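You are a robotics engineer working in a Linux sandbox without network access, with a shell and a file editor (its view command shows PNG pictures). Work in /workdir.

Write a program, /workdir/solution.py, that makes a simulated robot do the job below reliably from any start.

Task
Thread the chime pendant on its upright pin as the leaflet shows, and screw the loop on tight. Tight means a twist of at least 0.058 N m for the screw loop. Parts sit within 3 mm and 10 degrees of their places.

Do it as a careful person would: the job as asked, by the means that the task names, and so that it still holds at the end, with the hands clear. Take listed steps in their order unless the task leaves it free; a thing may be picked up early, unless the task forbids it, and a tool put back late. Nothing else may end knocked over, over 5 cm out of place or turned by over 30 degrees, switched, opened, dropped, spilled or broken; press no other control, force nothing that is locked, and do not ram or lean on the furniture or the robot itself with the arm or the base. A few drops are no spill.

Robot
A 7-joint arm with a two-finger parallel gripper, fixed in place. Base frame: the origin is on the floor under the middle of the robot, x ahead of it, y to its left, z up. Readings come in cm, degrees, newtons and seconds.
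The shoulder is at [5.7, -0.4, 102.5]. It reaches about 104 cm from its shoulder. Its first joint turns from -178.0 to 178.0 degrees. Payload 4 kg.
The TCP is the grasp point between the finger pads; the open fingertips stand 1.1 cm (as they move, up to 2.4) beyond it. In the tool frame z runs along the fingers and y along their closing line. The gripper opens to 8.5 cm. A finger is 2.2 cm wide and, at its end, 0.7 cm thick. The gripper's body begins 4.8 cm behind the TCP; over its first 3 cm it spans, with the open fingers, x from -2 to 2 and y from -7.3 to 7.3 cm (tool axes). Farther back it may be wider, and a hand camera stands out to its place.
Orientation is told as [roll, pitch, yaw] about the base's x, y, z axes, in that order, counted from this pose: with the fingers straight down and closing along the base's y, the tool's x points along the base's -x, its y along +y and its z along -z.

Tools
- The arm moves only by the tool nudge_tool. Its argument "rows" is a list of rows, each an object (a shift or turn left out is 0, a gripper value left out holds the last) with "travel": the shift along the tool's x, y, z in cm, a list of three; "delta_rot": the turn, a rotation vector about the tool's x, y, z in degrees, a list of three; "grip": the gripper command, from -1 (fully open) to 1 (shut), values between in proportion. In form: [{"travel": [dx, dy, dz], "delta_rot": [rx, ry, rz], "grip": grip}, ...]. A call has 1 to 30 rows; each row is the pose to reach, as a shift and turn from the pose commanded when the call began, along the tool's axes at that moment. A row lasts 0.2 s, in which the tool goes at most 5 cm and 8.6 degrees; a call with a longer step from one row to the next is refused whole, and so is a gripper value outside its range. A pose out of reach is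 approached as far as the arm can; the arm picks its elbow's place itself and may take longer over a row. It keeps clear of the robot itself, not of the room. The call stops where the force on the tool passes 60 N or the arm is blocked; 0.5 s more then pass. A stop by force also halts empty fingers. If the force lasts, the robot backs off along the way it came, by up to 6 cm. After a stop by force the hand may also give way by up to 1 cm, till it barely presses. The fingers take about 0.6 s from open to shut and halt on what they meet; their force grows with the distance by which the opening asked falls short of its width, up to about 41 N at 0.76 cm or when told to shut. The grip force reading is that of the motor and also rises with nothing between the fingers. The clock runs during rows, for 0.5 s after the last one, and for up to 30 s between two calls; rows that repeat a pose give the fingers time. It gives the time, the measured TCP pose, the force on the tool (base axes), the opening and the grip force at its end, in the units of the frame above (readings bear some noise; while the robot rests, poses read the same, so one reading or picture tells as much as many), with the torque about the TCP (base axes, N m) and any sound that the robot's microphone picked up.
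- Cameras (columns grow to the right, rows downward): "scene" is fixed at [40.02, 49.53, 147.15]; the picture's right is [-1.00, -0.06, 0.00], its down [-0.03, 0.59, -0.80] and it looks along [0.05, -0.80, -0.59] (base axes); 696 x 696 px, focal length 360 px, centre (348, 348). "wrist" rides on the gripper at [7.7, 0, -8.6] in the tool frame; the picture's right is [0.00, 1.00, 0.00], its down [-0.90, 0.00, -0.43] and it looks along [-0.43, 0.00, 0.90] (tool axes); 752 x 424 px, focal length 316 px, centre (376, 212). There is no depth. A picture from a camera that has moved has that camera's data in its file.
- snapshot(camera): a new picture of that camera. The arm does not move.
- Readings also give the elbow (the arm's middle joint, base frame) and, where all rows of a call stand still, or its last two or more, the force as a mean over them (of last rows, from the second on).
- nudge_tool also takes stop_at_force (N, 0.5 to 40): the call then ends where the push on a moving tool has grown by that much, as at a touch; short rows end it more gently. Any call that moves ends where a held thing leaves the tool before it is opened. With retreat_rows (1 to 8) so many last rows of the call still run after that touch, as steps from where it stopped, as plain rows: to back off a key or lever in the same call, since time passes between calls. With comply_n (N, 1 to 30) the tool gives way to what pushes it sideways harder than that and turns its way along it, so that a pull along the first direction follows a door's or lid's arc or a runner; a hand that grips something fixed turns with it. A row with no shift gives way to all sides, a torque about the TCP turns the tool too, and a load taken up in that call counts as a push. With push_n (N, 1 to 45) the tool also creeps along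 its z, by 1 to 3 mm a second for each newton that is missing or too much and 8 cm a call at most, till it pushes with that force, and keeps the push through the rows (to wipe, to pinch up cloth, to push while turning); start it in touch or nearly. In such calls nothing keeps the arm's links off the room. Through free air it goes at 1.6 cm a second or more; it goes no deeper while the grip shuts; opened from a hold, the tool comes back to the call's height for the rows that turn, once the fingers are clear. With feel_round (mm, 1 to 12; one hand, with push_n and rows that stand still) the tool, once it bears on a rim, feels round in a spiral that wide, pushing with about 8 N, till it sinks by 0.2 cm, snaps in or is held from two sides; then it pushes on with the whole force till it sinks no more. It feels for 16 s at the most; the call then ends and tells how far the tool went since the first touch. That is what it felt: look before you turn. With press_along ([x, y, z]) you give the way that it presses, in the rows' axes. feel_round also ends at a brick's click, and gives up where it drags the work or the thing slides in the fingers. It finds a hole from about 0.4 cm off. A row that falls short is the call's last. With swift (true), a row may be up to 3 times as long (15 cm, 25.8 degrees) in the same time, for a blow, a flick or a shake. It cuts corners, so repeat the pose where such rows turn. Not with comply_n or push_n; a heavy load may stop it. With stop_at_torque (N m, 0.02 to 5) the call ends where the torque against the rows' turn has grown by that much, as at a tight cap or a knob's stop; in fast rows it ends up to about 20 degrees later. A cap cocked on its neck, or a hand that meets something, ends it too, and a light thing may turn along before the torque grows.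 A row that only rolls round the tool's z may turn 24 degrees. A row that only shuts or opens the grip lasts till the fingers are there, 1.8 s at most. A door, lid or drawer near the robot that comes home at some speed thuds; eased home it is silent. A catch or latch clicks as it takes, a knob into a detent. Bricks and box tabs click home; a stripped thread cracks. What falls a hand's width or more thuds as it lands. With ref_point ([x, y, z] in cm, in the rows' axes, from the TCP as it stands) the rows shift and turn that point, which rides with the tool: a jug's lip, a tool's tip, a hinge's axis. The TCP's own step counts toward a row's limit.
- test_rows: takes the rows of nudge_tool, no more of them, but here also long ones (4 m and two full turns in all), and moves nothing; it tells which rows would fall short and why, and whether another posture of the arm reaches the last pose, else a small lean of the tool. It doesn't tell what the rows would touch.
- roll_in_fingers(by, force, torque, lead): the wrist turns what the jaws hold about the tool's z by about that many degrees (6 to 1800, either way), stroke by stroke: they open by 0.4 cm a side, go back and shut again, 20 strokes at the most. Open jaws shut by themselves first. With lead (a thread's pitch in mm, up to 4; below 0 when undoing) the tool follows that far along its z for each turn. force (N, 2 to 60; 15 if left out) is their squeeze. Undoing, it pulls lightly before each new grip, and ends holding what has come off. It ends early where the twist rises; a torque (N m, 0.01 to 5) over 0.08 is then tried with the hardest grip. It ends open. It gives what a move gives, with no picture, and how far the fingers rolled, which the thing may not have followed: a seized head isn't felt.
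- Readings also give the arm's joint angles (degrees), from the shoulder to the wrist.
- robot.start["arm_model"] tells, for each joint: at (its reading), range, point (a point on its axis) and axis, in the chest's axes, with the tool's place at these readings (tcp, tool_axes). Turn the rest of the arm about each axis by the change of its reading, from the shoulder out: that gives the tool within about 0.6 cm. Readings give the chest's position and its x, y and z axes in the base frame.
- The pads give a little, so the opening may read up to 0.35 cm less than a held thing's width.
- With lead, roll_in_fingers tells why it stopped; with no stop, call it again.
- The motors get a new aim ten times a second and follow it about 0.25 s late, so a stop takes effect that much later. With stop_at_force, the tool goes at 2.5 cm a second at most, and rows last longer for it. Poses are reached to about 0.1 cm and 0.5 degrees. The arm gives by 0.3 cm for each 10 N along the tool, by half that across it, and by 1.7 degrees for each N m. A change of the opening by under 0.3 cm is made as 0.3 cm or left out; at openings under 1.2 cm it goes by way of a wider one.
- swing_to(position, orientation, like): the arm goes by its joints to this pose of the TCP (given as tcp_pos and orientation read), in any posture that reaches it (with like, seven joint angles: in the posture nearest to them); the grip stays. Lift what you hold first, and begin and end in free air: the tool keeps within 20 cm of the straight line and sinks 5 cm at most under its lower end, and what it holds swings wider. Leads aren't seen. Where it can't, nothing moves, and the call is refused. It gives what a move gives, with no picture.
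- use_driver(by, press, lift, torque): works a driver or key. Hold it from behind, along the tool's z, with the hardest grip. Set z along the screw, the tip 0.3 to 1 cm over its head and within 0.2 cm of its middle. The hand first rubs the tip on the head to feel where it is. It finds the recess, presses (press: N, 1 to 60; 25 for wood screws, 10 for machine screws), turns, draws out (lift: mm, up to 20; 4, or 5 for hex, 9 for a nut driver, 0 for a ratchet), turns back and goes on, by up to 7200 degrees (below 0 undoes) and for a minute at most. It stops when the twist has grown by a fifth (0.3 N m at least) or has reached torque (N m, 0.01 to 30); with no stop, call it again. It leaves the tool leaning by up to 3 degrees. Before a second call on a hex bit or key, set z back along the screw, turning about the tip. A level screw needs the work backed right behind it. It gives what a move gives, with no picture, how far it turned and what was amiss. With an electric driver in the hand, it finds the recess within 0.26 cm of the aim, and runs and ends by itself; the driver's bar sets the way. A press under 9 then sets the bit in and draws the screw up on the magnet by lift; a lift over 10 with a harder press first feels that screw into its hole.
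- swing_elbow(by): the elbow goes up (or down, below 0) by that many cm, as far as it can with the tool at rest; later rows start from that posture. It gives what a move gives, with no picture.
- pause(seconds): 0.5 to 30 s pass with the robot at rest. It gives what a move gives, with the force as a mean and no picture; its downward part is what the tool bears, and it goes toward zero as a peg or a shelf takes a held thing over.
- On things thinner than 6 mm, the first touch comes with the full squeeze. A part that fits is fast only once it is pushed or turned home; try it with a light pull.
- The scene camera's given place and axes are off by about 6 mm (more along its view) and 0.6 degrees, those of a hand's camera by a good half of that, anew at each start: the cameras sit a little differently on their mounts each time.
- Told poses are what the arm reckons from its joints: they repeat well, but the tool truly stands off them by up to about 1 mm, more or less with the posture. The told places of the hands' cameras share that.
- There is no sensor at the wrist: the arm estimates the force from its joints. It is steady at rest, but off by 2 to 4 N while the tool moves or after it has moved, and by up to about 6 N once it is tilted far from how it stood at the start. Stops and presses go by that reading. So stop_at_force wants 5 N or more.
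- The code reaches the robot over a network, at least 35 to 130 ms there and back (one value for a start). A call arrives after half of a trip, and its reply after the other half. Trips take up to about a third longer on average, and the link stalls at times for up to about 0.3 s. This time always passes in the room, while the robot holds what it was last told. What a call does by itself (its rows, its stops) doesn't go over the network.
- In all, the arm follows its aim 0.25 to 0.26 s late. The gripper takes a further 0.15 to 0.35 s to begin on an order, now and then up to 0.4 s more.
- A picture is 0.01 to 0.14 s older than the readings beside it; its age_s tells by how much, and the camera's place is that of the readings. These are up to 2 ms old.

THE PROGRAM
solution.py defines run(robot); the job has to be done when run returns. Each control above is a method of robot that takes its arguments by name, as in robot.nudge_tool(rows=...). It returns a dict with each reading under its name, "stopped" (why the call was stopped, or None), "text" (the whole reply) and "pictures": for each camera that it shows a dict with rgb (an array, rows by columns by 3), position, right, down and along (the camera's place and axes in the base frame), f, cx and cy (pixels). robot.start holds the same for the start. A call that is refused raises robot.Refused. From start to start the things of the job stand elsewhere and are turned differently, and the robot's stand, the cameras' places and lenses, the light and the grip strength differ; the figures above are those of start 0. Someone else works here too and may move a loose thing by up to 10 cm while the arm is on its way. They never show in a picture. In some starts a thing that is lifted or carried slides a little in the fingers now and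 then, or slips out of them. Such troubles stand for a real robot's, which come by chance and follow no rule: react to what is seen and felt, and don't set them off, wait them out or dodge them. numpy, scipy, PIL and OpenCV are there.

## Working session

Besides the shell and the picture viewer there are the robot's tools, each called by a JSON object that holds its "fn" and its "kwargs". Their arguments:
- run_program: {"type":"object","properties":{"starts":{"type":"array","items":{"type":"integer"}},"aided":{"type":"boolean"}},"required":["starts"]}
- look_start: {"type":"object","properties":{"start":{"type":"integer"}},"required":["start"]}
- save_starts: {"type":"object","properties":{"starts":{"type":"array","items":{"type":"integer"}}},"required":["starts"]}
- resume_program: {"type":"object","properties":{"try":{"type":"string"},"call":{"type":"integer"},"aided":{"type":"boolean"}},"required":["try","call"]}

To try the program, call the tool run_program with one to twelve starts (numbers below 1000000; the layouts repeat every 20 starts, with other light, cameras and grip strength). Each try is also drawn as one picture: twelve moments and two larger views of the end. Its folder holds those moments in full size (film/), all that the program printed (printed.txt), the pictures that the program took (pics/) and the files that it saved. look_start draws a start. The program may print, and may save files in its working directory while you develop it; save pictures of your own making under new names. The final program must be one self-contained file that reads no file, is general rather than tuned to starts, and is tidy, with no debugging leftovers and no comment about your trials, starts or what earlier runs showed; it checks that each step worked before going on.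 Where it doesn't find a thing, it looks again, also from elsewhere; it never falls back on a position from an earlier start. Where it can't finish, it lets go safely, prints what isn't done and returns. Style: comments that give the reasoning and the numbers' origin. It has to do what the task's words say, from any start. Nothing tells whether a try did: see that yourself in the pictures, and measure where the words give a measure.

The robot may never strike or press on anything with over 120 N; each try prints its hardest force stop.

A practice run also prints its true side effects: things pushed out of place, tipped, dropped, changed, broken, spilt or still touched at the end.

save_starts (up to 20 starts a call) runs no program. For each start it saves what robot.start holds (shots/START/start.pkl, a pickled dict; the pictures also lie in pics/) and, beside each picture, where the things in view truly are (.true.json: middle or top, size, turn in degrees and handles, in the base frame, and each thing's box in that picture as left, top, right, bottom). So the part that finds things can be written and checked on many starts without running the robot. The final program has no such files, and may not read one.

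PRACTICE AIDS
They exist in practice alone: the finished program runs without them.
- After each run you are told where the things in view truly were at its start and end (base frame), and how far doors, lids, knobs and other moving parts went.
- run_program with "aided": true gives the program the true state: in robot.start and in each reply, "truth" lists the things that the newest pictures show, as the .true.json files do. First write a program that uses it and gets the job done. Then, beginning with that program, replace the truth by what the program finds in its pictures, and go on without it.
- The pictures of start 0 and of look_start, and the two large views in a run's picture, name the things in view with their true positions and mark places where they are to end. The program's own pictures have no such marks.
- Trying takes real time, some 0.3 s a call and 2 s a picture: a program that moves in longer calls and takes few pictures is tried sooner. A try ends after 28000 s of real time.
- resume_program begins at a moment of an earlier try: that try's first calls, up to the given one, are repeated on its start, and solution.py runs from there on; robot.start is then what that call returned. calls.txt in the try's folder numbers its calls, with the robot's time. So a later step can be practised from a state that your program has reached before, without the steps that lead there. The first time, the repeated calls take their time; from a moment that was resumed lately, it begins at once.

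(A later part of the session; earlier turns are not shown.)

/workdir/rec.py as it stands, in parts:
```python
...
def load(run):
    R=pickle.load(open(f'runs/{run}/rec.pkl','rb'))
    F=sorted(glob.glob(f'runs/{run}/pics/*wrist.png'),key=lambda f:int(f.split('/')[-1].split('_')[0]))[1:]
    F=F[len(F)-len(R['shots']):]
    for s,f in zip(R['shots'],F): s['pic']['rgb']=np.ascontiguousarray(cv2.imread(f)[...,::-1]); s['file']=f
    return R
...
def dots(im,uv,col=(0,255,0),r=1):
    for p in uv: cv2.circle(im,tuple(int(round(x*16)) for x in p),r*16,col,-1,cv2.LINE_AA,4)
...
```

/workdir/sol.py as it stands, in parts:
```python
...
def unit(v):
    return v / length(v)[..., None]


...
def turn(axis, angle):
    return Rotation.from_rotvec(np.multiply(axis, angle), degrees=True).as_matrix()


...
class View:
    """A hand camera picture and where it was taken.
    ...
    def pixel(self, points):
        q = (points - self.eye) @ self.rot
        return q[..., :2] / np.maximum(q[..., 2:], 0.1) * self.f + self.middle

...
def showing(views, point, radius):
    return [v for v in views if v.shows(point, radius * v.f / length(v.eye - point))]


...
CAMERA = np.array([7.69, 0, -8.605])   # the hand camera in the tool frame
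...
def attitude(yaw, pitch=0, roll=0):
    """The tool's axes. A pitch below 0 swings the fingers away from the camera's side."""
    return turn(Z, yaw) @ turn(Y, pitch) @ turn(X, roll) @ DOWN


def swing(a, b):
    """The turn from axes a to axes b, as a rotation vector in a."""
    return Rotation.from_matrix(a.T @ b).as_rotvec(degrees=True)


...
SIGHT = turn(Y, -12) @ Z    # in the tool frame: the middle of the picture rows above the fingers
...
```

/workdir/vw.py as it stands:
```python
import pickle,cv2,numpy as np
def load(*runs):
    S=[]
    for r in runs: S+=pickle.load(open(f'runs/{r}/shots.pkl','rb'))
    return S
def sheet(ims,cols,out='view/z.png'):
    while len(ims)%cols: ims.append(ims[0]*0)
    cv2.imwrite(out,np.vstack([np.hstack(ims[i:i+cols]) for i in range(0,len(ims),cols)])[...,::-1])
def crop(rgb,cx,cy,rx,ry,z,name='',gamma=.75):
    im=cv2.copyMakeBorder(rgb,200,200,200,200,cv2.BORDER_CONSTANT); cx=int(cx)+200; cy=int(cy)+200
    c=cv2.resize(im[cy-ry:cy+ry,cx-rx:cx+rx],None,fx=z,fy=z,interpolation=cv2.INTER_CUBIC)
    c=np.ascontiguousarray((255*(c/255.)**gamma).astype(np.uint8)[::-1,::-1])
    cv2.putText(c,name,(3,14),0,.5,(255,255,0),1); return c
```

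```bash
cd /workdir && head -8 runs/016_start8/printed.txt | cut -c1-300; python - <<'E'
import pickle
R=pickle.load(open('/workdir/runs/016_start8/rec.pkl','rb'))
for i,(n,w,k,r) in enumerate(R['calls'],1):
    if 'joint angles' in r and (i<6 or i%20==0): print(i,n,r['joint angles'])
E
```

```text
board Board(centre=array([51.29, -5.04, 90.91]), yaw=-0.149688720703125, balance=array([0.87, 0.98, 1.07])) pin [ 50.56  -5.03 102.31] 0.76 mount [-0.06 -0.56 -0.17 -0.02  0.21 -0.11] [ 0.03 -0.06  0.  ] 10
hover rnelian bead [0.02 0.03] 1.68 grip [ 0.05 -0.01] 1.2 1.27 15 slide -0.02 0.4 tip [ 0.01 -0.01] 1.35 slide -0.02 0.4 seat 0.1 1.52 True
found fluted spacer [ 45.06 -23.58  92.15] 11 1.68
hover luted spacer [-0.03 -0.  ] 1.64 grip [-0.04 -0.  ] 1.45 1.4 17 Step 2, fluted spacer: it does not stand straight.
  stop 78 move<_m<lower<put_down<recover<add [51.28, 11.93, 94.34] [0.4, -0.4, 1.4] 1.4 stopped in row 7: the force on the tool changed by as much a
  stop 80 move<_m<lower<put_down<recover<add [51.2, 11.95, 94.17] [1.3, 0.5, -0.4] 1.4 stopped in row 5: the force on the tool changed by as much a
  stop 82 move<_m<lower<put_down<recover<add [51.43, 11.96, 94.35] [1.1, 0.7, 1.1] 1.4 stopped in row 3: the force on the tool changed by as much a
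found fluted spacer [51.51 11.91 91.47] 14 1.62
1 swing_to [2.2, 7.2, 3.0, 69.5, -0.3, 103.1, -154.4]
2 nudge_tool [1.7, 2.5, 3.7, 75.0, -1.9, 98.1, -160.2]
4 nudge_tool [-15.1, 26.4, 9.2, 64.9, -4.1, 88.9, -136.6]
20 nudge_tool [-21.0, 19.4, -12.6, 76.0, 4.3, 85.0, -36.6]
80 nudge_tool [16.2, 26.8, 2.5, 91.6, -1.5, 61.5, -168.5]
100 nudge_tool [55.5, 36.2, 77.1, 77.0, -35.2, 92.9, -138.7]
120 nudge_tool [55.5, 41.8, 71.5, 92.6, -40.7, 75.7, -132.8]
140 nudge_tool [54.6, 41.3, 69.3, 91.8, -39.6, 75.2, -134.3]
160 nudge_tool [55.3, 40.9, 70.8, 91.7, -39.4, 76.3, -134.0]
200 nudge_tool [158.8, -27.1, 144.3, 98.7, 17.9, 60.0, -175.7]
```

```bash
cd /workdir && python - <<'E'
import pickle,numpy as np,cv2
from sol import *
from rec import sheet,dots
ims=[]
for k in (2,13,15,18):
    s=pickle.load(open(f'shots/{k}/start.pkl','rb')); p=s['pictures']['scene']; v=View(p); R=attitude(*s['orientation'][::-1]); T=np.array(s['tcp_pos'])
    c=v.pixel(T+[0,0,8]); z=3.0; 
    A=np.array([[z,0,190-z*c[0]],[0,z,200-z*c[1]]]); im=cv2.warpAffine(p['rgb'],A,(380,400),flags=cv2.INTER_CUBIC); im=np.uint8(255*(im/255)**.55)
    for x in (-6,-4,-2,0):
        for zz in (0,-5,-10,-15): dots(im,[A@[*v.pixel(T+R@[x,0,zz]),1]],(0,255,0),2)
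    dots(im,[A@[*v.pixel(T+R@CAMERA),1]],(255,0,0),2); ims.append(im)
sheet(ims,4)
E
python - <<'E'
import pickle
R=pickle.load(open('/workdir/runs/016_start8/rec.pkl','rb'))
for i,(n,w,k,r) in enumerate(R['calls'],1):
    if 'joint angles' in r and n!='snapshot' and (70<i<100): print(i,w[8:22],r['tcp_pos'],r['orientation'],r['joint angles'])
E
```

```text
71 lower<pick<add [45.05, -23.56, 94.25] [-0.1, 0.1, 24.8] [-22.0, 25.6, 13.3, 93.9, -6.4, 61.3, -118.0]
72 k<add [45.03, -23.56, 94.24] [0.0, 0.1, 24.8] [-22.1, 25.6, 13.3, 93.9, -6.4, 61.3, -118.0]
74 travel<carry<p [44.99, -23.55, 95.47] [-0.1, 0.1, 24.8] [-21.9, 24.7, 13.5, 92.8, -6.2, 63.2, -118.1]
75 travel<rise<ca [45.0, -23.59, 106.46] [0.0, 0.1, 24.9] [-21.1, 20.2, 15.1, 78.7, -5.1, 81.8, -119.1]
76 travel<carry<p [51.19, 11.9, 106.45] [0.2, -0.3, 24.8] [16.7, 21.5, 3.4, 76.2, -1.5, 82.1, -168.5]
77 travel<carry<p [51.29, 11.95, 95.04] [0.1, -0.3, 24.8] [16.0, 26.3, 2.2, 90.5, -1.3, 63.0, -168.6]
78 lower<put_down [51.28, 11.93, 94.34] [0.2, -0.2, 24.8] [16.1, 26.7, 2.3, 91.3, -1.4, 61.9, -168.5]
79 lower<put_down [51.26, 11.95, 94.67] [0.1, -0.3, 24.8] [16.1, 26.5, 2.4, 91.0, -1.4, 62.3, -168.5]
80 lower<put_down [51.2, 11.95, 94.17] [0.1, -0.2, 24.8] [16.2, 26.8, 2.5, 91.6, -1.5, 61.5, -168.5]
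81 lower<put_down [51.32, 12.0, 94.45] [0.1, -0.2, 24.8] [16.2, 26.7, 2.5, 91.0, -1.5, 62.1, -168.5]
82 lower<put_down [51.43, 11.96, 94.35] [0.1, -0.2, 24.8] [16.2, 26.9, 2.6, 91.0, -1.5, 62.0, -168.4]
83 ease<put_down< [51.4, 11.98, 94.33] [-0.1, 0.0, 24.8] [16.5, 27.0, 2.7, 90.8, -1.3, 62.2, -168.6]
84 travel<rise<re [51.41, 11.94, 106.44] [-0.1, 0.0, 24.8] [17.3, 21.9, 4.1, 75.6, -1.5, 82.5, -168.5]
85 tour<look<sear [53.62, 13.32, 106.33] [-0.1, 0.0, 30.1] [17.4, 25.5, 3.2, 70.2, -1.3, 84.3, -164.4]
87 tour<look<sear [46.94, 14.35, 106.46] [-17.8, -18.1, 39.9] [100.1, 32.1, 107.8, 107.3, -34.4, 59.5, -127.8]
89 tour<look<sear [52.81, 6.82, 106.4] [19.8, -17.9, 35.0] [31.1, 31.7, 66.8, 83.8, -51.9, 96.9, -106.1]
91 tour<look<sear [48.32, 11.01, 106.42] [-12.1, -12.0, 99.7] [56.3, 14.1, 64.2, 97.0, -29.1, 70.2, -66.9]
93 travel<pick<ad [51.49, 11.94, 106.36] [0.0, 0.0, 24.8] [55.7, 36.7, 78.0, 77.0, -35.9, 93.4, -138.2]
94 travel<pick<ad [51.45, 11.89, 97.02] [0.0, 0.0, 24.8] [56.4, 41.8, 75.4, 89.5, -40.8, 80.8, -132.9]
96 travel<pick<ad [51.48, 11.96, 94.36] [0.0, 0.0, 24.8] [55.9, 43.4, 73.8, 92.2, -42.6, 77.4, -131.5]
97 lower<pick<add [51.47, 11.92, 94.08] [0.2, -0.2, 24.8] [55.8, 43.4, 73.5, 92.7, -42.9, 76.8, -131.2]
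98 lower<pick<add [51.5, 11.92, 94.39] [-0.2, 0.2, 24.8] [55.9, 43.5, 73.8, 92.0, -42.3, 77.4, -131.8]
99 lower<pick<add [51.52, 11.91, 94.22] [0.0, 0.0, 24.8] [55.8, 43.4, 73.5, 92.3, -42.5, 77.0, -131.5]
```

View /workdir/view/z.png

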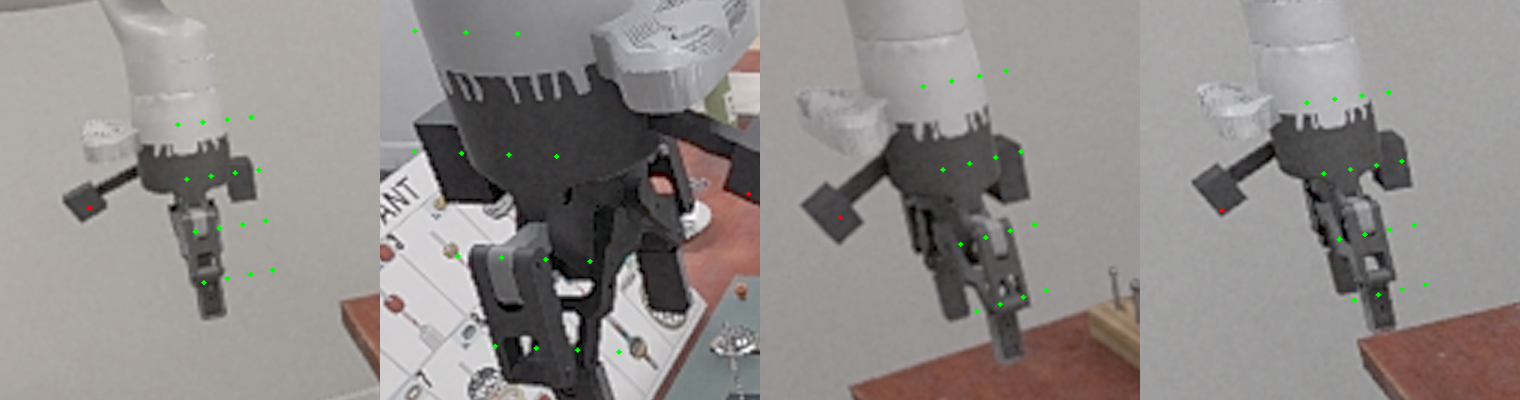

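```bash
cd /workdir && cat > kin.py <<'E'
import pickle,numpy as np
from sol import *
np.set_printoptions(suppress=True,linewidth=220,precision=1)
A=pickle.load(open('shots/0/start.pkl','rb'))['arm_model']; CH=np.array([0,0,102.46])
def fk(q):
    R=np.eye(3); t=np.zeros(3)
    for i in range(7):
        r=turn(unit(np.array(A['axis'][i])),q[i]-A['at'][i]); p=np.array(A['point'][i]); t=t+R@(p-r@p); R=R@r
    return R@A['tcp']+t+CH, R@np.array(A['tool_axes']).T
def ik(p,R,q0,j3=0):
    def f(x):
        P,Q=fk(np.insert(x,2,j3)); return np.r_[P-p,swing(R,Q)]
    o=least_squares(f,np.delete(q0,2)); return np.insert(o.x,2,j3),o.cost
if __name__=='__main__':
  from lib1 import PARTS
  import sys
  def cam(p,R): 
    ax=R@np.array([[0,1,0],[-.902,0,-.431],[-.431,0,.902]]).T
    return View(dict(position=p+R@CAMERA,right=ax[:,0],down=ax[:,1],along=ax[:,2],f=316,cx=376,cy=212,rgb=np.zeros((424,752,3))))
  def test(ST,dist,targets,cover=True):
    for pin in targets:
        V=[];Q=[]
        for along,yaw,pitch,roll in ST:
            t=np.array([pin[0]+AHEAD,pin[1]+along,90.9]); az=np.degrees(np.arctan2(t[1],t[0]-6)); R=attitude(az+yaw,pitch,roll); p=t-R@(CAMERA+dist*SIGHT); p[2]=max(p[2],106.4)
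            q,c=ik(p,R,np.array([az,20,0,70,0,90,yaw-180.])); Q.append(q); V.append(cam(p,R))
        Q=np.array(Q); print(pin,'j7',Q[:,6].round().astype(int),'j6max',Q[:,5].max().round(),'j4min',Q[:,3].min().round(),[len(showing(V,np.array([pin[0]+o[1][0],pin[1]+o[1][1],92.3]),o[2]/2+.5)) for o in PARTS] if cover else '',len(showing(V,np.array([*pin,102.3]),1)))
  AHEAD=0
  T=[(50.5,-10),(50.5,5),(65.5,-10),(65.5,5)]
  S=[(-16,35,0,0),(-15,55,-10,-20),(-10,30,-20,0),(0,25,0,0),(6,25,-20,0),(16,25,-12,18),(17,25,-5,0),(15,70,0,0),(0,90,-10,-15),(-12,135,0,0),]
  test(S,27,T)
  C=[(0,30,0,0),(0,65,-12,-18),(0,30,-18,18),(0,120,0,-15)]
  test(C,24,[(42,-33),(42,28),(72,-30),(72,27),(55,0)],False)
E
python kin.py
```

```text
(50.5, -10) j7 [-146 -138 -133 -156 -139 -130 -153 -112  -76  -47] j6max 92.0 j4min 56.0 [6, 5, 7, 5, 5, 6, 5, 5, 6, 4, 6, 6] 5
(50.5, 5) j7 [-146 -140 -132 -156 -139 -133 -154 -112  -76  -47] j6max 90.0 j4min 66.0 [6, 5, 4, 6, 3, 6, 4, 4, 7, 4, 4, 6] 3
(65.5, -10) j7 [-146 -134 -139 -156 -144 -141 -154 -112  -81  -46] j6max 118.0 j4min 0.0 [6, 5, 6, 6, 5, 6, 4, 5, 6, 4, 5, 6] 4
(65.5, 5) j7 [-146 -135 -137 -156 -144 -147 -155 -112  -81  -46] j6max 120.0 j4min 0.0 [6, 5, 4, 6, 3, 6, 4, 4, 7, 4, 4, 6] 3
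(42, -33) j7 [-151 -115 -122  -51] j6max 86.0 j4min 66.0  3
(42, 28) j7 [-151 -115 -120  -50] j6max 83.0 j4min 73.0  3
(72, -30) j7 [-151 -116 -144  -57] j6max 112.0 j4min 0.0  3
(72, 27) j7 [-151 -116 -144  -56] j6max 113.0 j4min 0.0  3
(55, 0) j7 [-151 -115 -122  -51] j6max 86.0 j4min 66.0  3
```

```bash
cd /workdir && cat mk.sh && wc -l p1_vision.py p2_arm.py p3_job.py dbg.py && cat p1_vision.py
```

```text
#!/bin/sh
cd /workdir
if [ "$1" = clean ]; then cat p1_vision.py p2_arm.py p3_job.py > solution.py; else cat p1_vision.py p2_arm.py p3_job.py dbg.py > solution.py; fi
cat p1_vision.py p2_arm.py p3_job.py > sol.py
python -c "import solution" && wc -l solution.py
  497 p1_vision.py
  123 p2_arm.py
  313 p3_job.py
   38 dbg.py
  971 total
"""Thread the chime pendant on its upright pin and screw the loop on tight.

The hand camera does all the finding. It is first calibrated from a few views of
the bead board. Each part is then found by fitting its outline to the pictures,
gripped from above, aimed at the pin's tip as both appear in one picture, slid
down the pin, and checked in its place. A part that slides in the fingers is set
down and gripped anew; one that falls is looked for, and stood up if it lies.

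Lengths are in cm and angles in degrees, in the base frame unless said otherwise.
"""
import itertools
from dataclasses import dataclass, replace

import cv2
import numpy as np
from scipy.optimize import least_squares, minimize
from scipy.sparse import coo_matrix
from scipy.sparse.csgraph import connected_components
from scipy.spatial.transform import Rotation

X, Y, Z = np.eye(3)


class Failure(Exception):
    """The job can't go on; the text says why."""


class Mishap(Exception):
    """A try at a step went wrong, but the step can be begun anew."""


def length(v):
    return np.linalg.norm(v, axis=-1)


def unit(v):
    return v / length(v)[..., None]


def apart(a, b):
    """Distance between points as seen from above."""
    return length(np.asarray(a)[..., :2] - np.asarray(b)[..., :2])


def at_height(point, z):
    return np.array([point[0], point[1], z])


def turn(axis, angle):
    return Rotation.from_rotvec(np.multiply(axis, angle), degrees=True).as_matrix()


def angle_between(a, b):
    return np.degrees(np.arccos(np.clip(a @ b, -1, 1)))


def lattice(*spans):
    """All sums of steps along some directions; a span is (direction, reach, step)."""
    lines = [np.arange(-round(reach / step), round(reach / step) + 1)[:, None] * step * np.asarray(way)
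             for way, reach, step in spans]
    return np.array([sum(steps) for steps in itertools.product(*lines)])


# ------------------------------------------------------------------ the kit

def circle(radius, height, n=36):
    t = np.arange(n) * 2 * np.pi / n
    return np.c_[radius * np.cos(t), radius * np.sin(t), np.full(n, height)]


def barrel(*profile):
    """Points of a turned body that is alike at both ends, from (radius, height) pairs."""
    return np.vstack([circle(r, side * h) for r, h in profile for side in (1, -1)])


@dataclass(frozen=True, eq=False)
class Kind:
    """A kind of part. Its own frame has the origin in its middle and z along its hole.

    The outlines were measured in calibrated close-up pictures of the parts.
    """
    name: str
    width: float
    height: float
    hue: float            # degrees on the colour wheel; None for silver
    tint: tuple           # weights of R, G and B under which it stands out from the felt
    bodies: tuple         # sets of points whose hulls make its silhouette; none for open work
    rings: tuple          # circular edges seen from above: (style, radius, height, weight)
    toe: float = 0.1      # how far above its foot the fingertips take it
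    mouth: float = 0.0    # how far above its foot the hole begins
    under: tuple = None   # its rings as seen from below, where those differ


def bead(name, radius, half, hue, tint):
    body = barrel((radius - 0.12, half), (radius - 0.035, half / 2), (radius - 0.015, 0))
    return Kind(name, 2 * radius, 2 * half, hue, tint, (body,), (('hole', 0.195, half - 0.11, 0.25),))


GOLD, SILVER = (0.5, 0.5, -1), (0, 0, 1)
CARNELIAN = bead('carnelian bead', 0.65, 0.45, 18, (1, -0.5, -0.5))
LAPIS = bead('lapis bead', 0.65, 0.45, 229, (-0.5, -0.5, 1))
TURQUOISE = bead('turquoise bead', 0.75, 0.5, 184, (-1, 0.5, 0.5))
SPACER = Kind('fluted spacer', 1.4, 0.5, 43, (0.5, 0.5, -0.8),
              (np.vstack([circle(0.62, 0.25), circle(0.53, -0.19)]),), (('hole', 0.23, 0.11, 0.25),), toe=0.0)
BALL = Kind('chime ball', 1.6, 1.4, 41, GOLD, (barrel((0.41, 0.7), (0.56, 0.53), (0.7, 0.28), (0.76, 0)),),
            (('hole', 0.195, 0.57, 0.25),), toe=0.35)
BAND = Kind('gilt band', 4.5, 0.9, 38, GOLD, (barrel((2.27, 0.44)),), (('hole', 1.84, 0.03, 0.75),))
# Cup and cap are the same pierced dome, hollow side up and down: rim, middle ring and hub.
# The fingers take it by its rim, which is 0.5 tall.
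HOLLOW = (('wire', 1.99, 0.70, 1.0), ('wire', 1.26, -0.42, 0.5),
          ('disc', 0.455, -0.37, 0.2), ('hole', 0.27, -0.37, 0.1))
DOMED = (('wire', 2.0, -0.24, 1.0), ('wire', 1.26, 0.43, 0.5),
         ('disc', 0.455, 0.71, 0.2), ('hole', 0.22, 0.71, 0.1))
CUP = Kind('pierced dome (cup)', 4.1, 1.5, None, SILVER, (), HOLLOW, toe=0.9, under=DOMED)
CAP = Kind('pierced dome (cap)', 4.1, 1.5, None, SILVER, (), DOMED, toe=0.1, mouth=1.15, under=HOLLOW)
# The loop's barrel mirrors the felt, so only its shoulder and its eye show.
EYE = np.vstack([circle(0.6, side)[:, [0, 2, 1]] + [0, 0, 0.55] for side in (0.05, -0.05)])
LOOP = Kind('screw loop', 1.3, 2.3, None, SILVER, (circle(0.6, -0.42), EYE), (), toe=0.2)
# The bright thread at the pin's end, with the origin at its point.
PIN_TIP = Kind('pin', 0.3, 0.0, None, SILVER,
               (np.vstack([circle(0.06, -0.06), circle(0.14, -0.26), circle(0.14, -0.7)]),), ())

# Heights above the board's felt.
POST_TOP, BLOCK_TOP, PIN_TOP = 1.0, 2.0, 11.4
BOARD_SIZE = (17, 46)
FELT_COLOUR = np.array([0.91, 1.02, 0.98])    # R, G and B in white light

# The leaflet's steps: the part, the height of its foot on the pin, and how far above that it is
# let go. The fingers don't fit into the cup or the band, hence the larger gaps of ball and cap.
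LEAFLET = [(CARNELIAN, 2.3, 0.1), (SPACER, 3.2, 0.1), (CUP, 3.7, 0.15), (BALL, 4.1, 0.9),
           (BAND, 4.8, 0.2), (CAP, 5.4, 0.3), (SPACER, 6.9, 0.15), (TURQUOISE, 7.4, 0.15),
           (LAPIS, 8.4, 0.15), (SPACER, 9.3, 0.15), (CARNELIAN, 9.8, 0.15), (LOOP, 10.7, 0.0)]


@dataclass(eq=False)
class Part:
    kind: Kind
    centre: np.ndarray
    rot: np.ndarray
    score: float = 0.0

    @property
    def tilt(self):
        return angle_between(self.rot[:, 2], Z)

    @property
    def bottom(self):
        upright = abs(self.rot[2, 2])
        return self.centre[2] - (self.kind.height * upright + self.kind.width * np.sqrt(1 - min(upright, 1) ** 2)) / 2

    def point(self, height):
        """The point of its axis so far above its foot."""
        return self.centre + self.rot[:, 2] * (height - self.kind.height / 2)


# ------------------------------------------------------------------ pictures

FINGER_ROW = 250    # picture rows from here on may show the fingers


class View:
    """A hand camera picture and where it was taken.

    mount corrects the told place: a shift and a turn in the camera's own axes. drift is the
    constant by which the camera's told place and the told TCP disagree; balance the colour gains.
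    """

    def __init__(self, picture, mount=np.zeros(6), drift=np.zeros(3), balance=np.ones(3)):
        axes = Rotation.from_matrix(np.array([picture[k] for k in ('right', 'down', 'along')]).T).as_matrix()
        self.eye = np.array(picture['position']) - drift + axes @ mount[:3]
        self.rot = axes @ turn(mount[3:], 1)
        self.f = picture['f']
        self.middle = np.array([picture['cx'], picture['cy']]) - 0.5    # pixel centres
        self.rgb, self.fields = np.float32(picture['rgb'] * balance), {}

    def pixel(self, points):
        q = (points - self.eye) @ self.rot
        return q[..., :2] / np.maximum(q[..., 2:], 0.1) * self.f + self.middle

    def ray(self, pixels):
        return unit(np.c_[(pixels - self.middle) / self.f, np.ones(len(pixels))] @ self.rot.T)

    def shows(self, points, margin=2):
        """Whether points lie in the part of the picture that the fingers never cover."""
        uv = self.pixel(points)
        return ((uv > margin) & (uv < np.array([self.rgb.shape[1], FINGER_ROW]) - margin)).all(-1)

    def plan(self, image, points):
        """An image of this view laid onto a grid of points; NaN where they aren't shown."""
        uv = self.pixel(points).astype(np.float32)
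        return np.where(self.shows(points), cv2.remap(image, uv, None, cv2.INTER_LINEAR), np.nan)

    def edges(self, tint, pixels):
        """The gradient of a tint at some pixels, scaled so that any clear edge gives about 1."""
        if tint not in self.fields:
            grey = cv2.GaussianBlur(self.rgb @ np.float32(tint), (0, 0), 0.6)
            slope = np.dstack([cv2.Scharr(grey, -1, 1, 0), cv2.Scharr(grey, -1, 0, 1)])
            power = (slope ** 2).sum(2)
            grain = 9 * np.median(power)    # three times the usual slope is still noise
            self.fields[tint] = slope / np.sqrt(cv2.GaussianBlur(power, (0, 0), 2.5) + grain)[..., None]
        return cv2.remap(self.fields[tint], pixels.astype(np.float32), None, cv2.INTER_LINEAR)

    def carried(self, part, to):
        """Where a part that stays put in the hand is when the view `to` is taken."""
        change = to.rot @ self.rot.T
        return replace(part, centre=to.eye + change @ (part.centre - self.eye), rot=change @ part.rot)


def calibrate(pictures):
    """The camera's mounting error: the one under which all rays to each feature meet."""
    sift = cv2.SIFT_create(1200, contrastThreshold=0.012, enable_precise_upscale=True)
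    found = [sift.detectAndCompute(cv2.cvtColor(p['rgb'], cv2.COLOR_RGB2GRAY), None) for p in pictures]
    pixels = [np.array([k.pt for k in keys]) for keys, _ in found]
    first = np.cumsum([0] + [len(p) for p in pixels])
    views = [View(p) for p in pictures]
    links = []
    for i, j in itertools.combinations(range(len(views)), 2):
        pairs = np.array([(a.queryIdx, a.trainIdx)
                          for a, b in cv2.BFMatcher().knnMatch(found[i][1], found[j][1], k=2)
                          if a.distance < 0.75 * b.distance], int).reshape(-1, 2)
        a, b = pixels[i][pairs[:, 0]], pixels[j][pairs[:, 1]]
        across = np.cross(views[i].ray(a), views[j].ray(b))
        near = np.abs(across @ (views[i].eye - views[j].eye)) < 2 * length(across)
        links.append((pairs + first[[i, j]])[near & (length(a - b) > 4)])    # the fingers stand still
    links = np.vstack(links)
    graph = coo_matrix((np.ones(len(links)), links.T), shape=(first[-1], first[-1]))
    track = connected_components(graph, directed=False)[1]
    camera, pixels = np.repeat(np.arange(len(views)), np.diff(first)), np.vstack(pixels)

    def misses(mount, use):
        """By how many pixels each ray misses the point that is nearest to all of its track."""
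        views = [View(p, mount) for p in pictures]
        rays = np.vstack([v.ray(pixels[use & (camera == i)]) for i, v in enumerate(views)])
        eyes = np.array([v.eye for v in views])[camera[use]]
        index = np.unique(track[use], return_inverse=True)[1]
        square = np.eye(3) - rays[:, :, None] * rays[:, None]
        a, b = np.zeros((index.max() + 1, 3, 3)), np.zeros((index.max() + 1, 3, 1))
        np.add.at(a, index, square)
        np.add.at(b, index, square @ eyes[:, :, None])
        points = np.linalg.solve(a + 1e-9 * np.eye(3), b)[index, :, 0]
        return (unit(points - eyes) - rays) * views[0].f

    mount, long = np.zeros(6), np.bincount(track)[track] >= 3
    for limit in (25, 4, 1.5, 1):    # pixels; false matches drop out as the fit closes in
        use = long & ~np.isin(track, track[long][length(misses(mount, long)) > limit])
        if use.sum() < 150:
            raise Failure('the hand camera could not be calibrated')
        # The error is told to be some 0.4 cm and 0.4 degrees, which serves as a weak prior.
        mount = least_squares(lambda m: np.r_[misses(m, use).ravel(), m / 0.4], mount,
                              loss='soft_l1', f_scale=limit / 4).x
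    return mount


# ------------------------------------------------------------------ fitting outlines

CLEAR = 0.7    # a part's own outline scores 1 to 2; on bare felt or clutter, outlines stay under 0.4


def outward(curve):
    """Outward normals of a closed curve of pixels."""
    ahead = np.roll(curve, -1, 0) - np.roll(curve, 1, 0)
    normals = np.c_[ahead[:, 1], -ahead[:, 0]] / (length(ahead)[:, None] + 1e-9)
    return normals * np.sign(((curve - curve.mean(0)) * normals).sum())


def outline(part, view):
    """Pixels on the part's edges, and the weighted directions in which its tint falls off there."""
    kind, rot, rings = part.kind, part.rot, part.kind.rings
    sight = view.eye - part.centre
    facing = unit(sight) @ rot[:, 2]
    if facing < 0 and rings:
        rot, rings = rot * [1, -1, -1], kind.under or rings
    pixels, normals = [], []
    for body in kind.bodies:
        hull = cv2.convexHull(view.pixel(part.centre + body @ rot.T).astype(np.float32))[:, 0]
        hull = np.vstack([hull, hull[:1]]).astype(float)
        run = np.r_[0, np.cumsum(length(np.diff(hull, axis=0)))]
        steps = np.arange(48) / 48 * run[-1]
        curve = np.c_[np.interp(steps, run, hull[:, 0]), np.interp(steps, run, hull[:, 1])]
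        pixels.append(curve)
        normals.append(outward(curve) / len(curve))
    for style, radius, height, weight in rings:
        curve = view.pixel(part.centre + circle(radius, height, 48 if radius > 1 else 16) @ rot.T)
        out = outward(curve)
        if style == 'wire':    # two edges; with the blur they lie 0.08 to either side
            half = 0.082 * view.f / length(sight)
            pixels += [curve + half * out, curve - half * out]
            normals += [out * weight / len(curve) / 2, -out * weight / len(curve) / 2]
        else:    # seen edge-on, a ring closes up
            pixels.append(curve)
            normals.append(out * (weight if style == 'disc' else -weight) * min(1, 2 * abs(facing)) / len(curve))
    return np.vstack(pixels), np.vstack(normals)


def agreement(part, views, shifts=np.zeros((1, 3))):
    """How well the pictures' edges follow the part's outline, for each small shift of it."""
    total = 0
    for view in views:
        pixels, normals = outline(part, view)
        moved = view.pixel(part.centre + shifts) - view.pixel(part.centre)
        total = total - (view.edges(part.kind.tint, pixels + moved[:, None]) * normals).sum((1, 2))
    return total / len(views)


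def best_shift(part, views, shifts):
    scores = agreement(part, views, shifts)
    return replace(part, centre=part.centre + shifts[scores.argmax()], score=scores.max())


def polish(part, views, ways, axes=()):
    """The best pose nearby, shifting along `ways` and turning about `axes` only."""
    ways, axes = np.reshape(ways, (-1, 3)), np.reshape(axes, (-1, 3))
    count = len(ways) + len(axes)

    def posed(x):    # one unit moves the outline by about a pixel
        return replace(part, centre=part.centre + 0.05 * x[:len(ways)] @ ways,
                       rot=turn(x[len(ways):] @ axes, 6 / part.kind.width) @ part.rot)

    best = minimize(lambda x: -agreement(posed(x), views)[0], np.zeros(count), method='Nelder-Mead',
                    options=dict(initial_simplex=np.vstack([np.zeros(count), np.eye(count)]),
                                 xatol=0.05, fatol=1e-3))
    return replace(posed(best.x), score=-best.fun)


def fit(part, views, ways, reach, axes=()):
    """Search within `reach` along some directions, then polish."""
    step = 0.06 if len(ways) < 3 else 0.1
    return polish(best_shift(part, views, lattice(*[(way, reach, step) for way in ways])), views, ways, axes)


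# ------------------------------------------------------------------ finding things

def grid(centre, half, step):
    """A level square grid of points."""
    line = np.arange(-half, half + step / 2, step)
    return centre + line[:, None, None] * X + line[None, :, None] * Y


def blend(plans):
    """The mean of several views' plans; 0 where none shows the place."""
    return np.nansum(plans, 0) / np.maximum(np.isfinite(plans).sum(0), 1)


@dataclass
class Board:
    centre: np.ndarray    # on the felt
    yaw: float            # of its short axis, which points away from the robot
    balance: np.ndarray   # colour gains that give the felt its daylight colour

    @property
    def z(self):
        return self.centre[2]

    def local(self, points):
        return (points - self.centre) @ turn(Z, self.yaw)

    def margin(self, points):
        """How far points lie inside the board's edge."""
        return (np.array(BOARD_SIZE) / 2 - np.abs(self.local(points)[..., :2])).min(-1)


def find_board(view):
    """The green felt of the bead board, or None if it isn't wholly in view.

    Its outline is cast onto a level plane; the known size then gives the distance.
    """
    smooth = cv2.blur(view.rgb, (5, 5)) + 1
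    green = smooth[..., 1] / np.sqrt(smooth[..., 0] * smooth[..., 2])    # hardly minds warm or cold light
    for level in (1.03, 1.05, 1.015, 1.07, 1.0, 1.09):    # grey gives about 0.99, the felt 0.08 more
        mask = cv2.morphologyEx(np.uint8(green > level), cv2.MORPH_OPEN, np.ones((5, 5)))
        for contour in cv2.findContours(mask, cv2.RETR_EXTERNAL, cv2.CHAIN_APPROX_SIMPLE)[0]:
            pixels = contour[:, 0]
            if cv2.contourArea(contour) < 8000 or pixels.min() < 2 or (pixels + 2 >= mask.shape[::-1]).any():
                continue
            rays = view.ray(pixels)
            flat = np.float32(rays[:, :2] / -rays[:, 2:])
            middle, size, yaw = cv2.minAreaRect(flat)
            depth = BOARD_SIZE[1] / max(size)
            if abs(min(size) * depth - BOARD_SIZE[0]) < 1.2 and cv2.contourArea(flat) > 0.85 * np.prod(size):
                inside = cv2.drawContours(np.zeros_like(mask), [contour], 0, 1, cv2.FILLED)
                colour = np.median(smooth[inside > 0], axis=0)
                return Board(view.eye + depth * np.array([*middle, -1]),
                             (yaw + (90 if size[0] > size[1] else 0) + 90) % 180 - 90,
                             FELT_COLOUR * colour.mean() / colour)
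    return None


def showing(views, point, radius):
    return [v for v in views if v.shows(point, radius * v.f / length(v.eye - point))]


def find_pin(views, board):
    """The pin's tip, found over the darkest patch of the board, which is its black block."""
    points = grid(board.centre + BLOCK_TOP * Z, 26, 0.2)
    light = blend([v.plan(v.rgb.mean(2) / v.rgb[:FINGER_ROW].mean(), points) for v in views])
    light = np.where(board.margin(points) > 2, cv2.blur(np.where(light > 0, light, 1), (19, 19)), np.inf)
    guess = at_height(points.reshape(-1, 3)[light.argmin()], board.z + PIN_TOP)
    views = sorted(showing(views, guess, 0), key=lambda v: length(v.eye - guess))[:5]
    if len(views) < 2:
        return None
    shifts = lattice((X, 0.7, 0.1), (Y, 0.7, 0.1), (Z, 1.5, 0.1))
    tip = polish(best_shift(Part(PIN_TIP, guess, np.eye(3)), views, shifts), views, (X, Y, Z))
    return tip if tip.score > 0.5 else None    # it is only three pixels wide from here


def colour_spots(kind, views, board):
    """The places on and around the board that stand out most by a kind's colour."""
    step = 0.2
    points = grid(board.centre + (POST_TOP + kind.height) / 2 * Z, 34, step)
    plans = []
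    for view in views:
        hue, saturation, value = cv2.split(cv2.cvtColor(view.rgb, cv2.COLOR_RGB2HSV))
        light = value / (cv2.medianBlur(np.uint8(np.minimum(value, 255)), 61) + np.float32(5))    # against the surroundings
        if kind.hue is None:
            colour = np.clip(light - 1.1, 0, 0.5) * (saturation < 0.25)
        else:
            off = (hue - kind.hue + 180) % 360 - 180
            colour = np.exp(-(off / 13) ** 2) * np.clip(saturation - 0.2, 0, 0.3) * np.minimum(light, 1.5)
        plans.append(view.plan(np.float32(colour), points))
    colour, cells = blend(plans), kind.width / step
    amount = cv2.GaussianBlur(colour, (0, 0), 0.45 * cells) - cv2.GaussianBlur(colour, (0, 0), 0.9 * cells)
    peaks = (amount == cv2.dilate(amount, np.ones((int(cells) | 1,) * 2))) & (amount > 0.003)
    # The leaflet stands close behind the board, so little room is searched on that side.
    peaks &= (board.margin(points) > -10) & (board.local(points)[..., 0] < BOARD_SIZE[0] / 2 + 1)
    spots = points[peaks][np.argsort(-amount[peaks])]
    return [*spots[board.margin(spots) > 0][:12], *spots[board.margin(spots) <= 0][:4]]


def stances(kind, fallen):
    """The ways in which a part may stand, or also lie once it has fallen."""
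    tilts = [0]
    if fallen:
        tilts += [15, 30, 50, 150, 165, 180] if kind.under else [15, 30] if kind is BAND else [45, 90]
    spins = range(0, 180, 30) if kind is LOOP else [0]
    return [turn(Z, way) @ turn(Y, tilt) @ turn(Z, spin) for tilt in tilts
            for way in (range(0, 360, 30) if tilt % 180 else [0]) for spin in spins]


def has_colour(part, views):
    """Whether the pictures show the kind's colour just inside the part's outline."""
    samples = []
    for view in views:
        pixels, normals = outline(part, view)
        inside = np.float32([pixels - 2 * unit(normals)])
        samples.append(cv2.remap(view.rgb, inside, None, cv2.INTER_LINEAR))
    hue, saturation, _ = cv2.cvtColor(np.median(np.hstack(samples), 1, keepdims=True), cv2.COLOR_RGB2HSV)[0, 0]
    if part.kind.hue is None:
        return saturation < 0.2
    return saturation > 0.2 and abs((hue - part.kind.hue + 180) % 360 - 180) < 12    # gold to carnelian is 24


def examine(kind, views, spot, fallen):
    """The best fit of a kind of part near a spot, or None if there is no such part."""
    views = sorted(showing(views, spot, kind.width / 2), key=lambda v: length(v.eye - spot))[:6]
    if len(views) < 2:
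        return None
    shifts = lattice((X, 0.6, 0.12), (Y, 0.6, 0.12), (Z, 1.8 if fallen else 0.75, 0.15))
    tries = sorted((best_shift(Part(kind, spot, rot), views, shifts) for rot in stances(kind, fallen)),
                   key=lambda p: -p.score)[:3]
    axes = ([X, Y] if fallen else []) + ([Z] if kind is LOOP else [])
    part = max((polish(p, views, (X, Y, Z), axes) for p in tries), key=lambda p: p.score)
    if part.tilt > 90 and kind.under is None and kind is not LOOP:    # both ends are alike
        part.rot = part.rot * [1, -1, -1]
    return part if part.score > CLEAR and has_colour(part, views) else None


def find_parts(kinds, views, board, known, fallen=False):
    """A part for each of the kinds, as far as they are found, apart from the known things."""
    def free(kind, spot, others):
        return all(apart(spot, p.centre) > 0.4 * (kind.width + p.kind.width) for p in others)

    fits = [examine(kind, views, spot, fallen) for kind in dict.fromkeys(kinds)
            for spot in colour_spots(kind, views, board) if free(kind, spot, known)]
    wanted, found = list(kinds), []
    for part in sorted(filter(None, fits), key=lambda p: -p.score):    # a thing's own outline fits it best
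        if part.kind in wanted and free(part.kind, part.centre, found):
            wanted.remove(part.kind)
            found.append(part)
    return found


def slide(part, before, after):
    """How far a held part has moved between two views: across the line of sight, and along it.

    The camera rides with the hand, so the part's edges should stay at the same pixels.
    """
    hull = cv2.convexHull(np.int32(np.round(outline(part, before)[0])))
    mask = cv2.dilate(cv2.fillConvexPoly(np.zeros(before.rgb.shape[:2], np.uint8), hull, 1), np.ones((3, 3)))
    pixels = np.argwhere(mask)[:, ::-1]
    pattern = before.edges(part.kind.tint, pixels[None])[0]
    strong = np.argsort(-length(pattern))[:len(pixels) // 3]
    sight, distance = unit(part.centre - before.eye), length(part.centre - before.eye)
    points = before.eye + before.ray(pixels[strong]) * distance
    across = unit(np.cross(sight, before.rot[:, 0]))    # the jaws allow no shift along their own line
    steps = lattice(([1, 0], 1.0, 0.02), ([0, 1], 0.8, 0.2))
    moved = before.pixel(points + (steps @ [across, sight])[:, None])
    return steps[(after.edges(part.kind.tint, moved) * pattern[strong]).sum((1, 2)).argmax()]
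```

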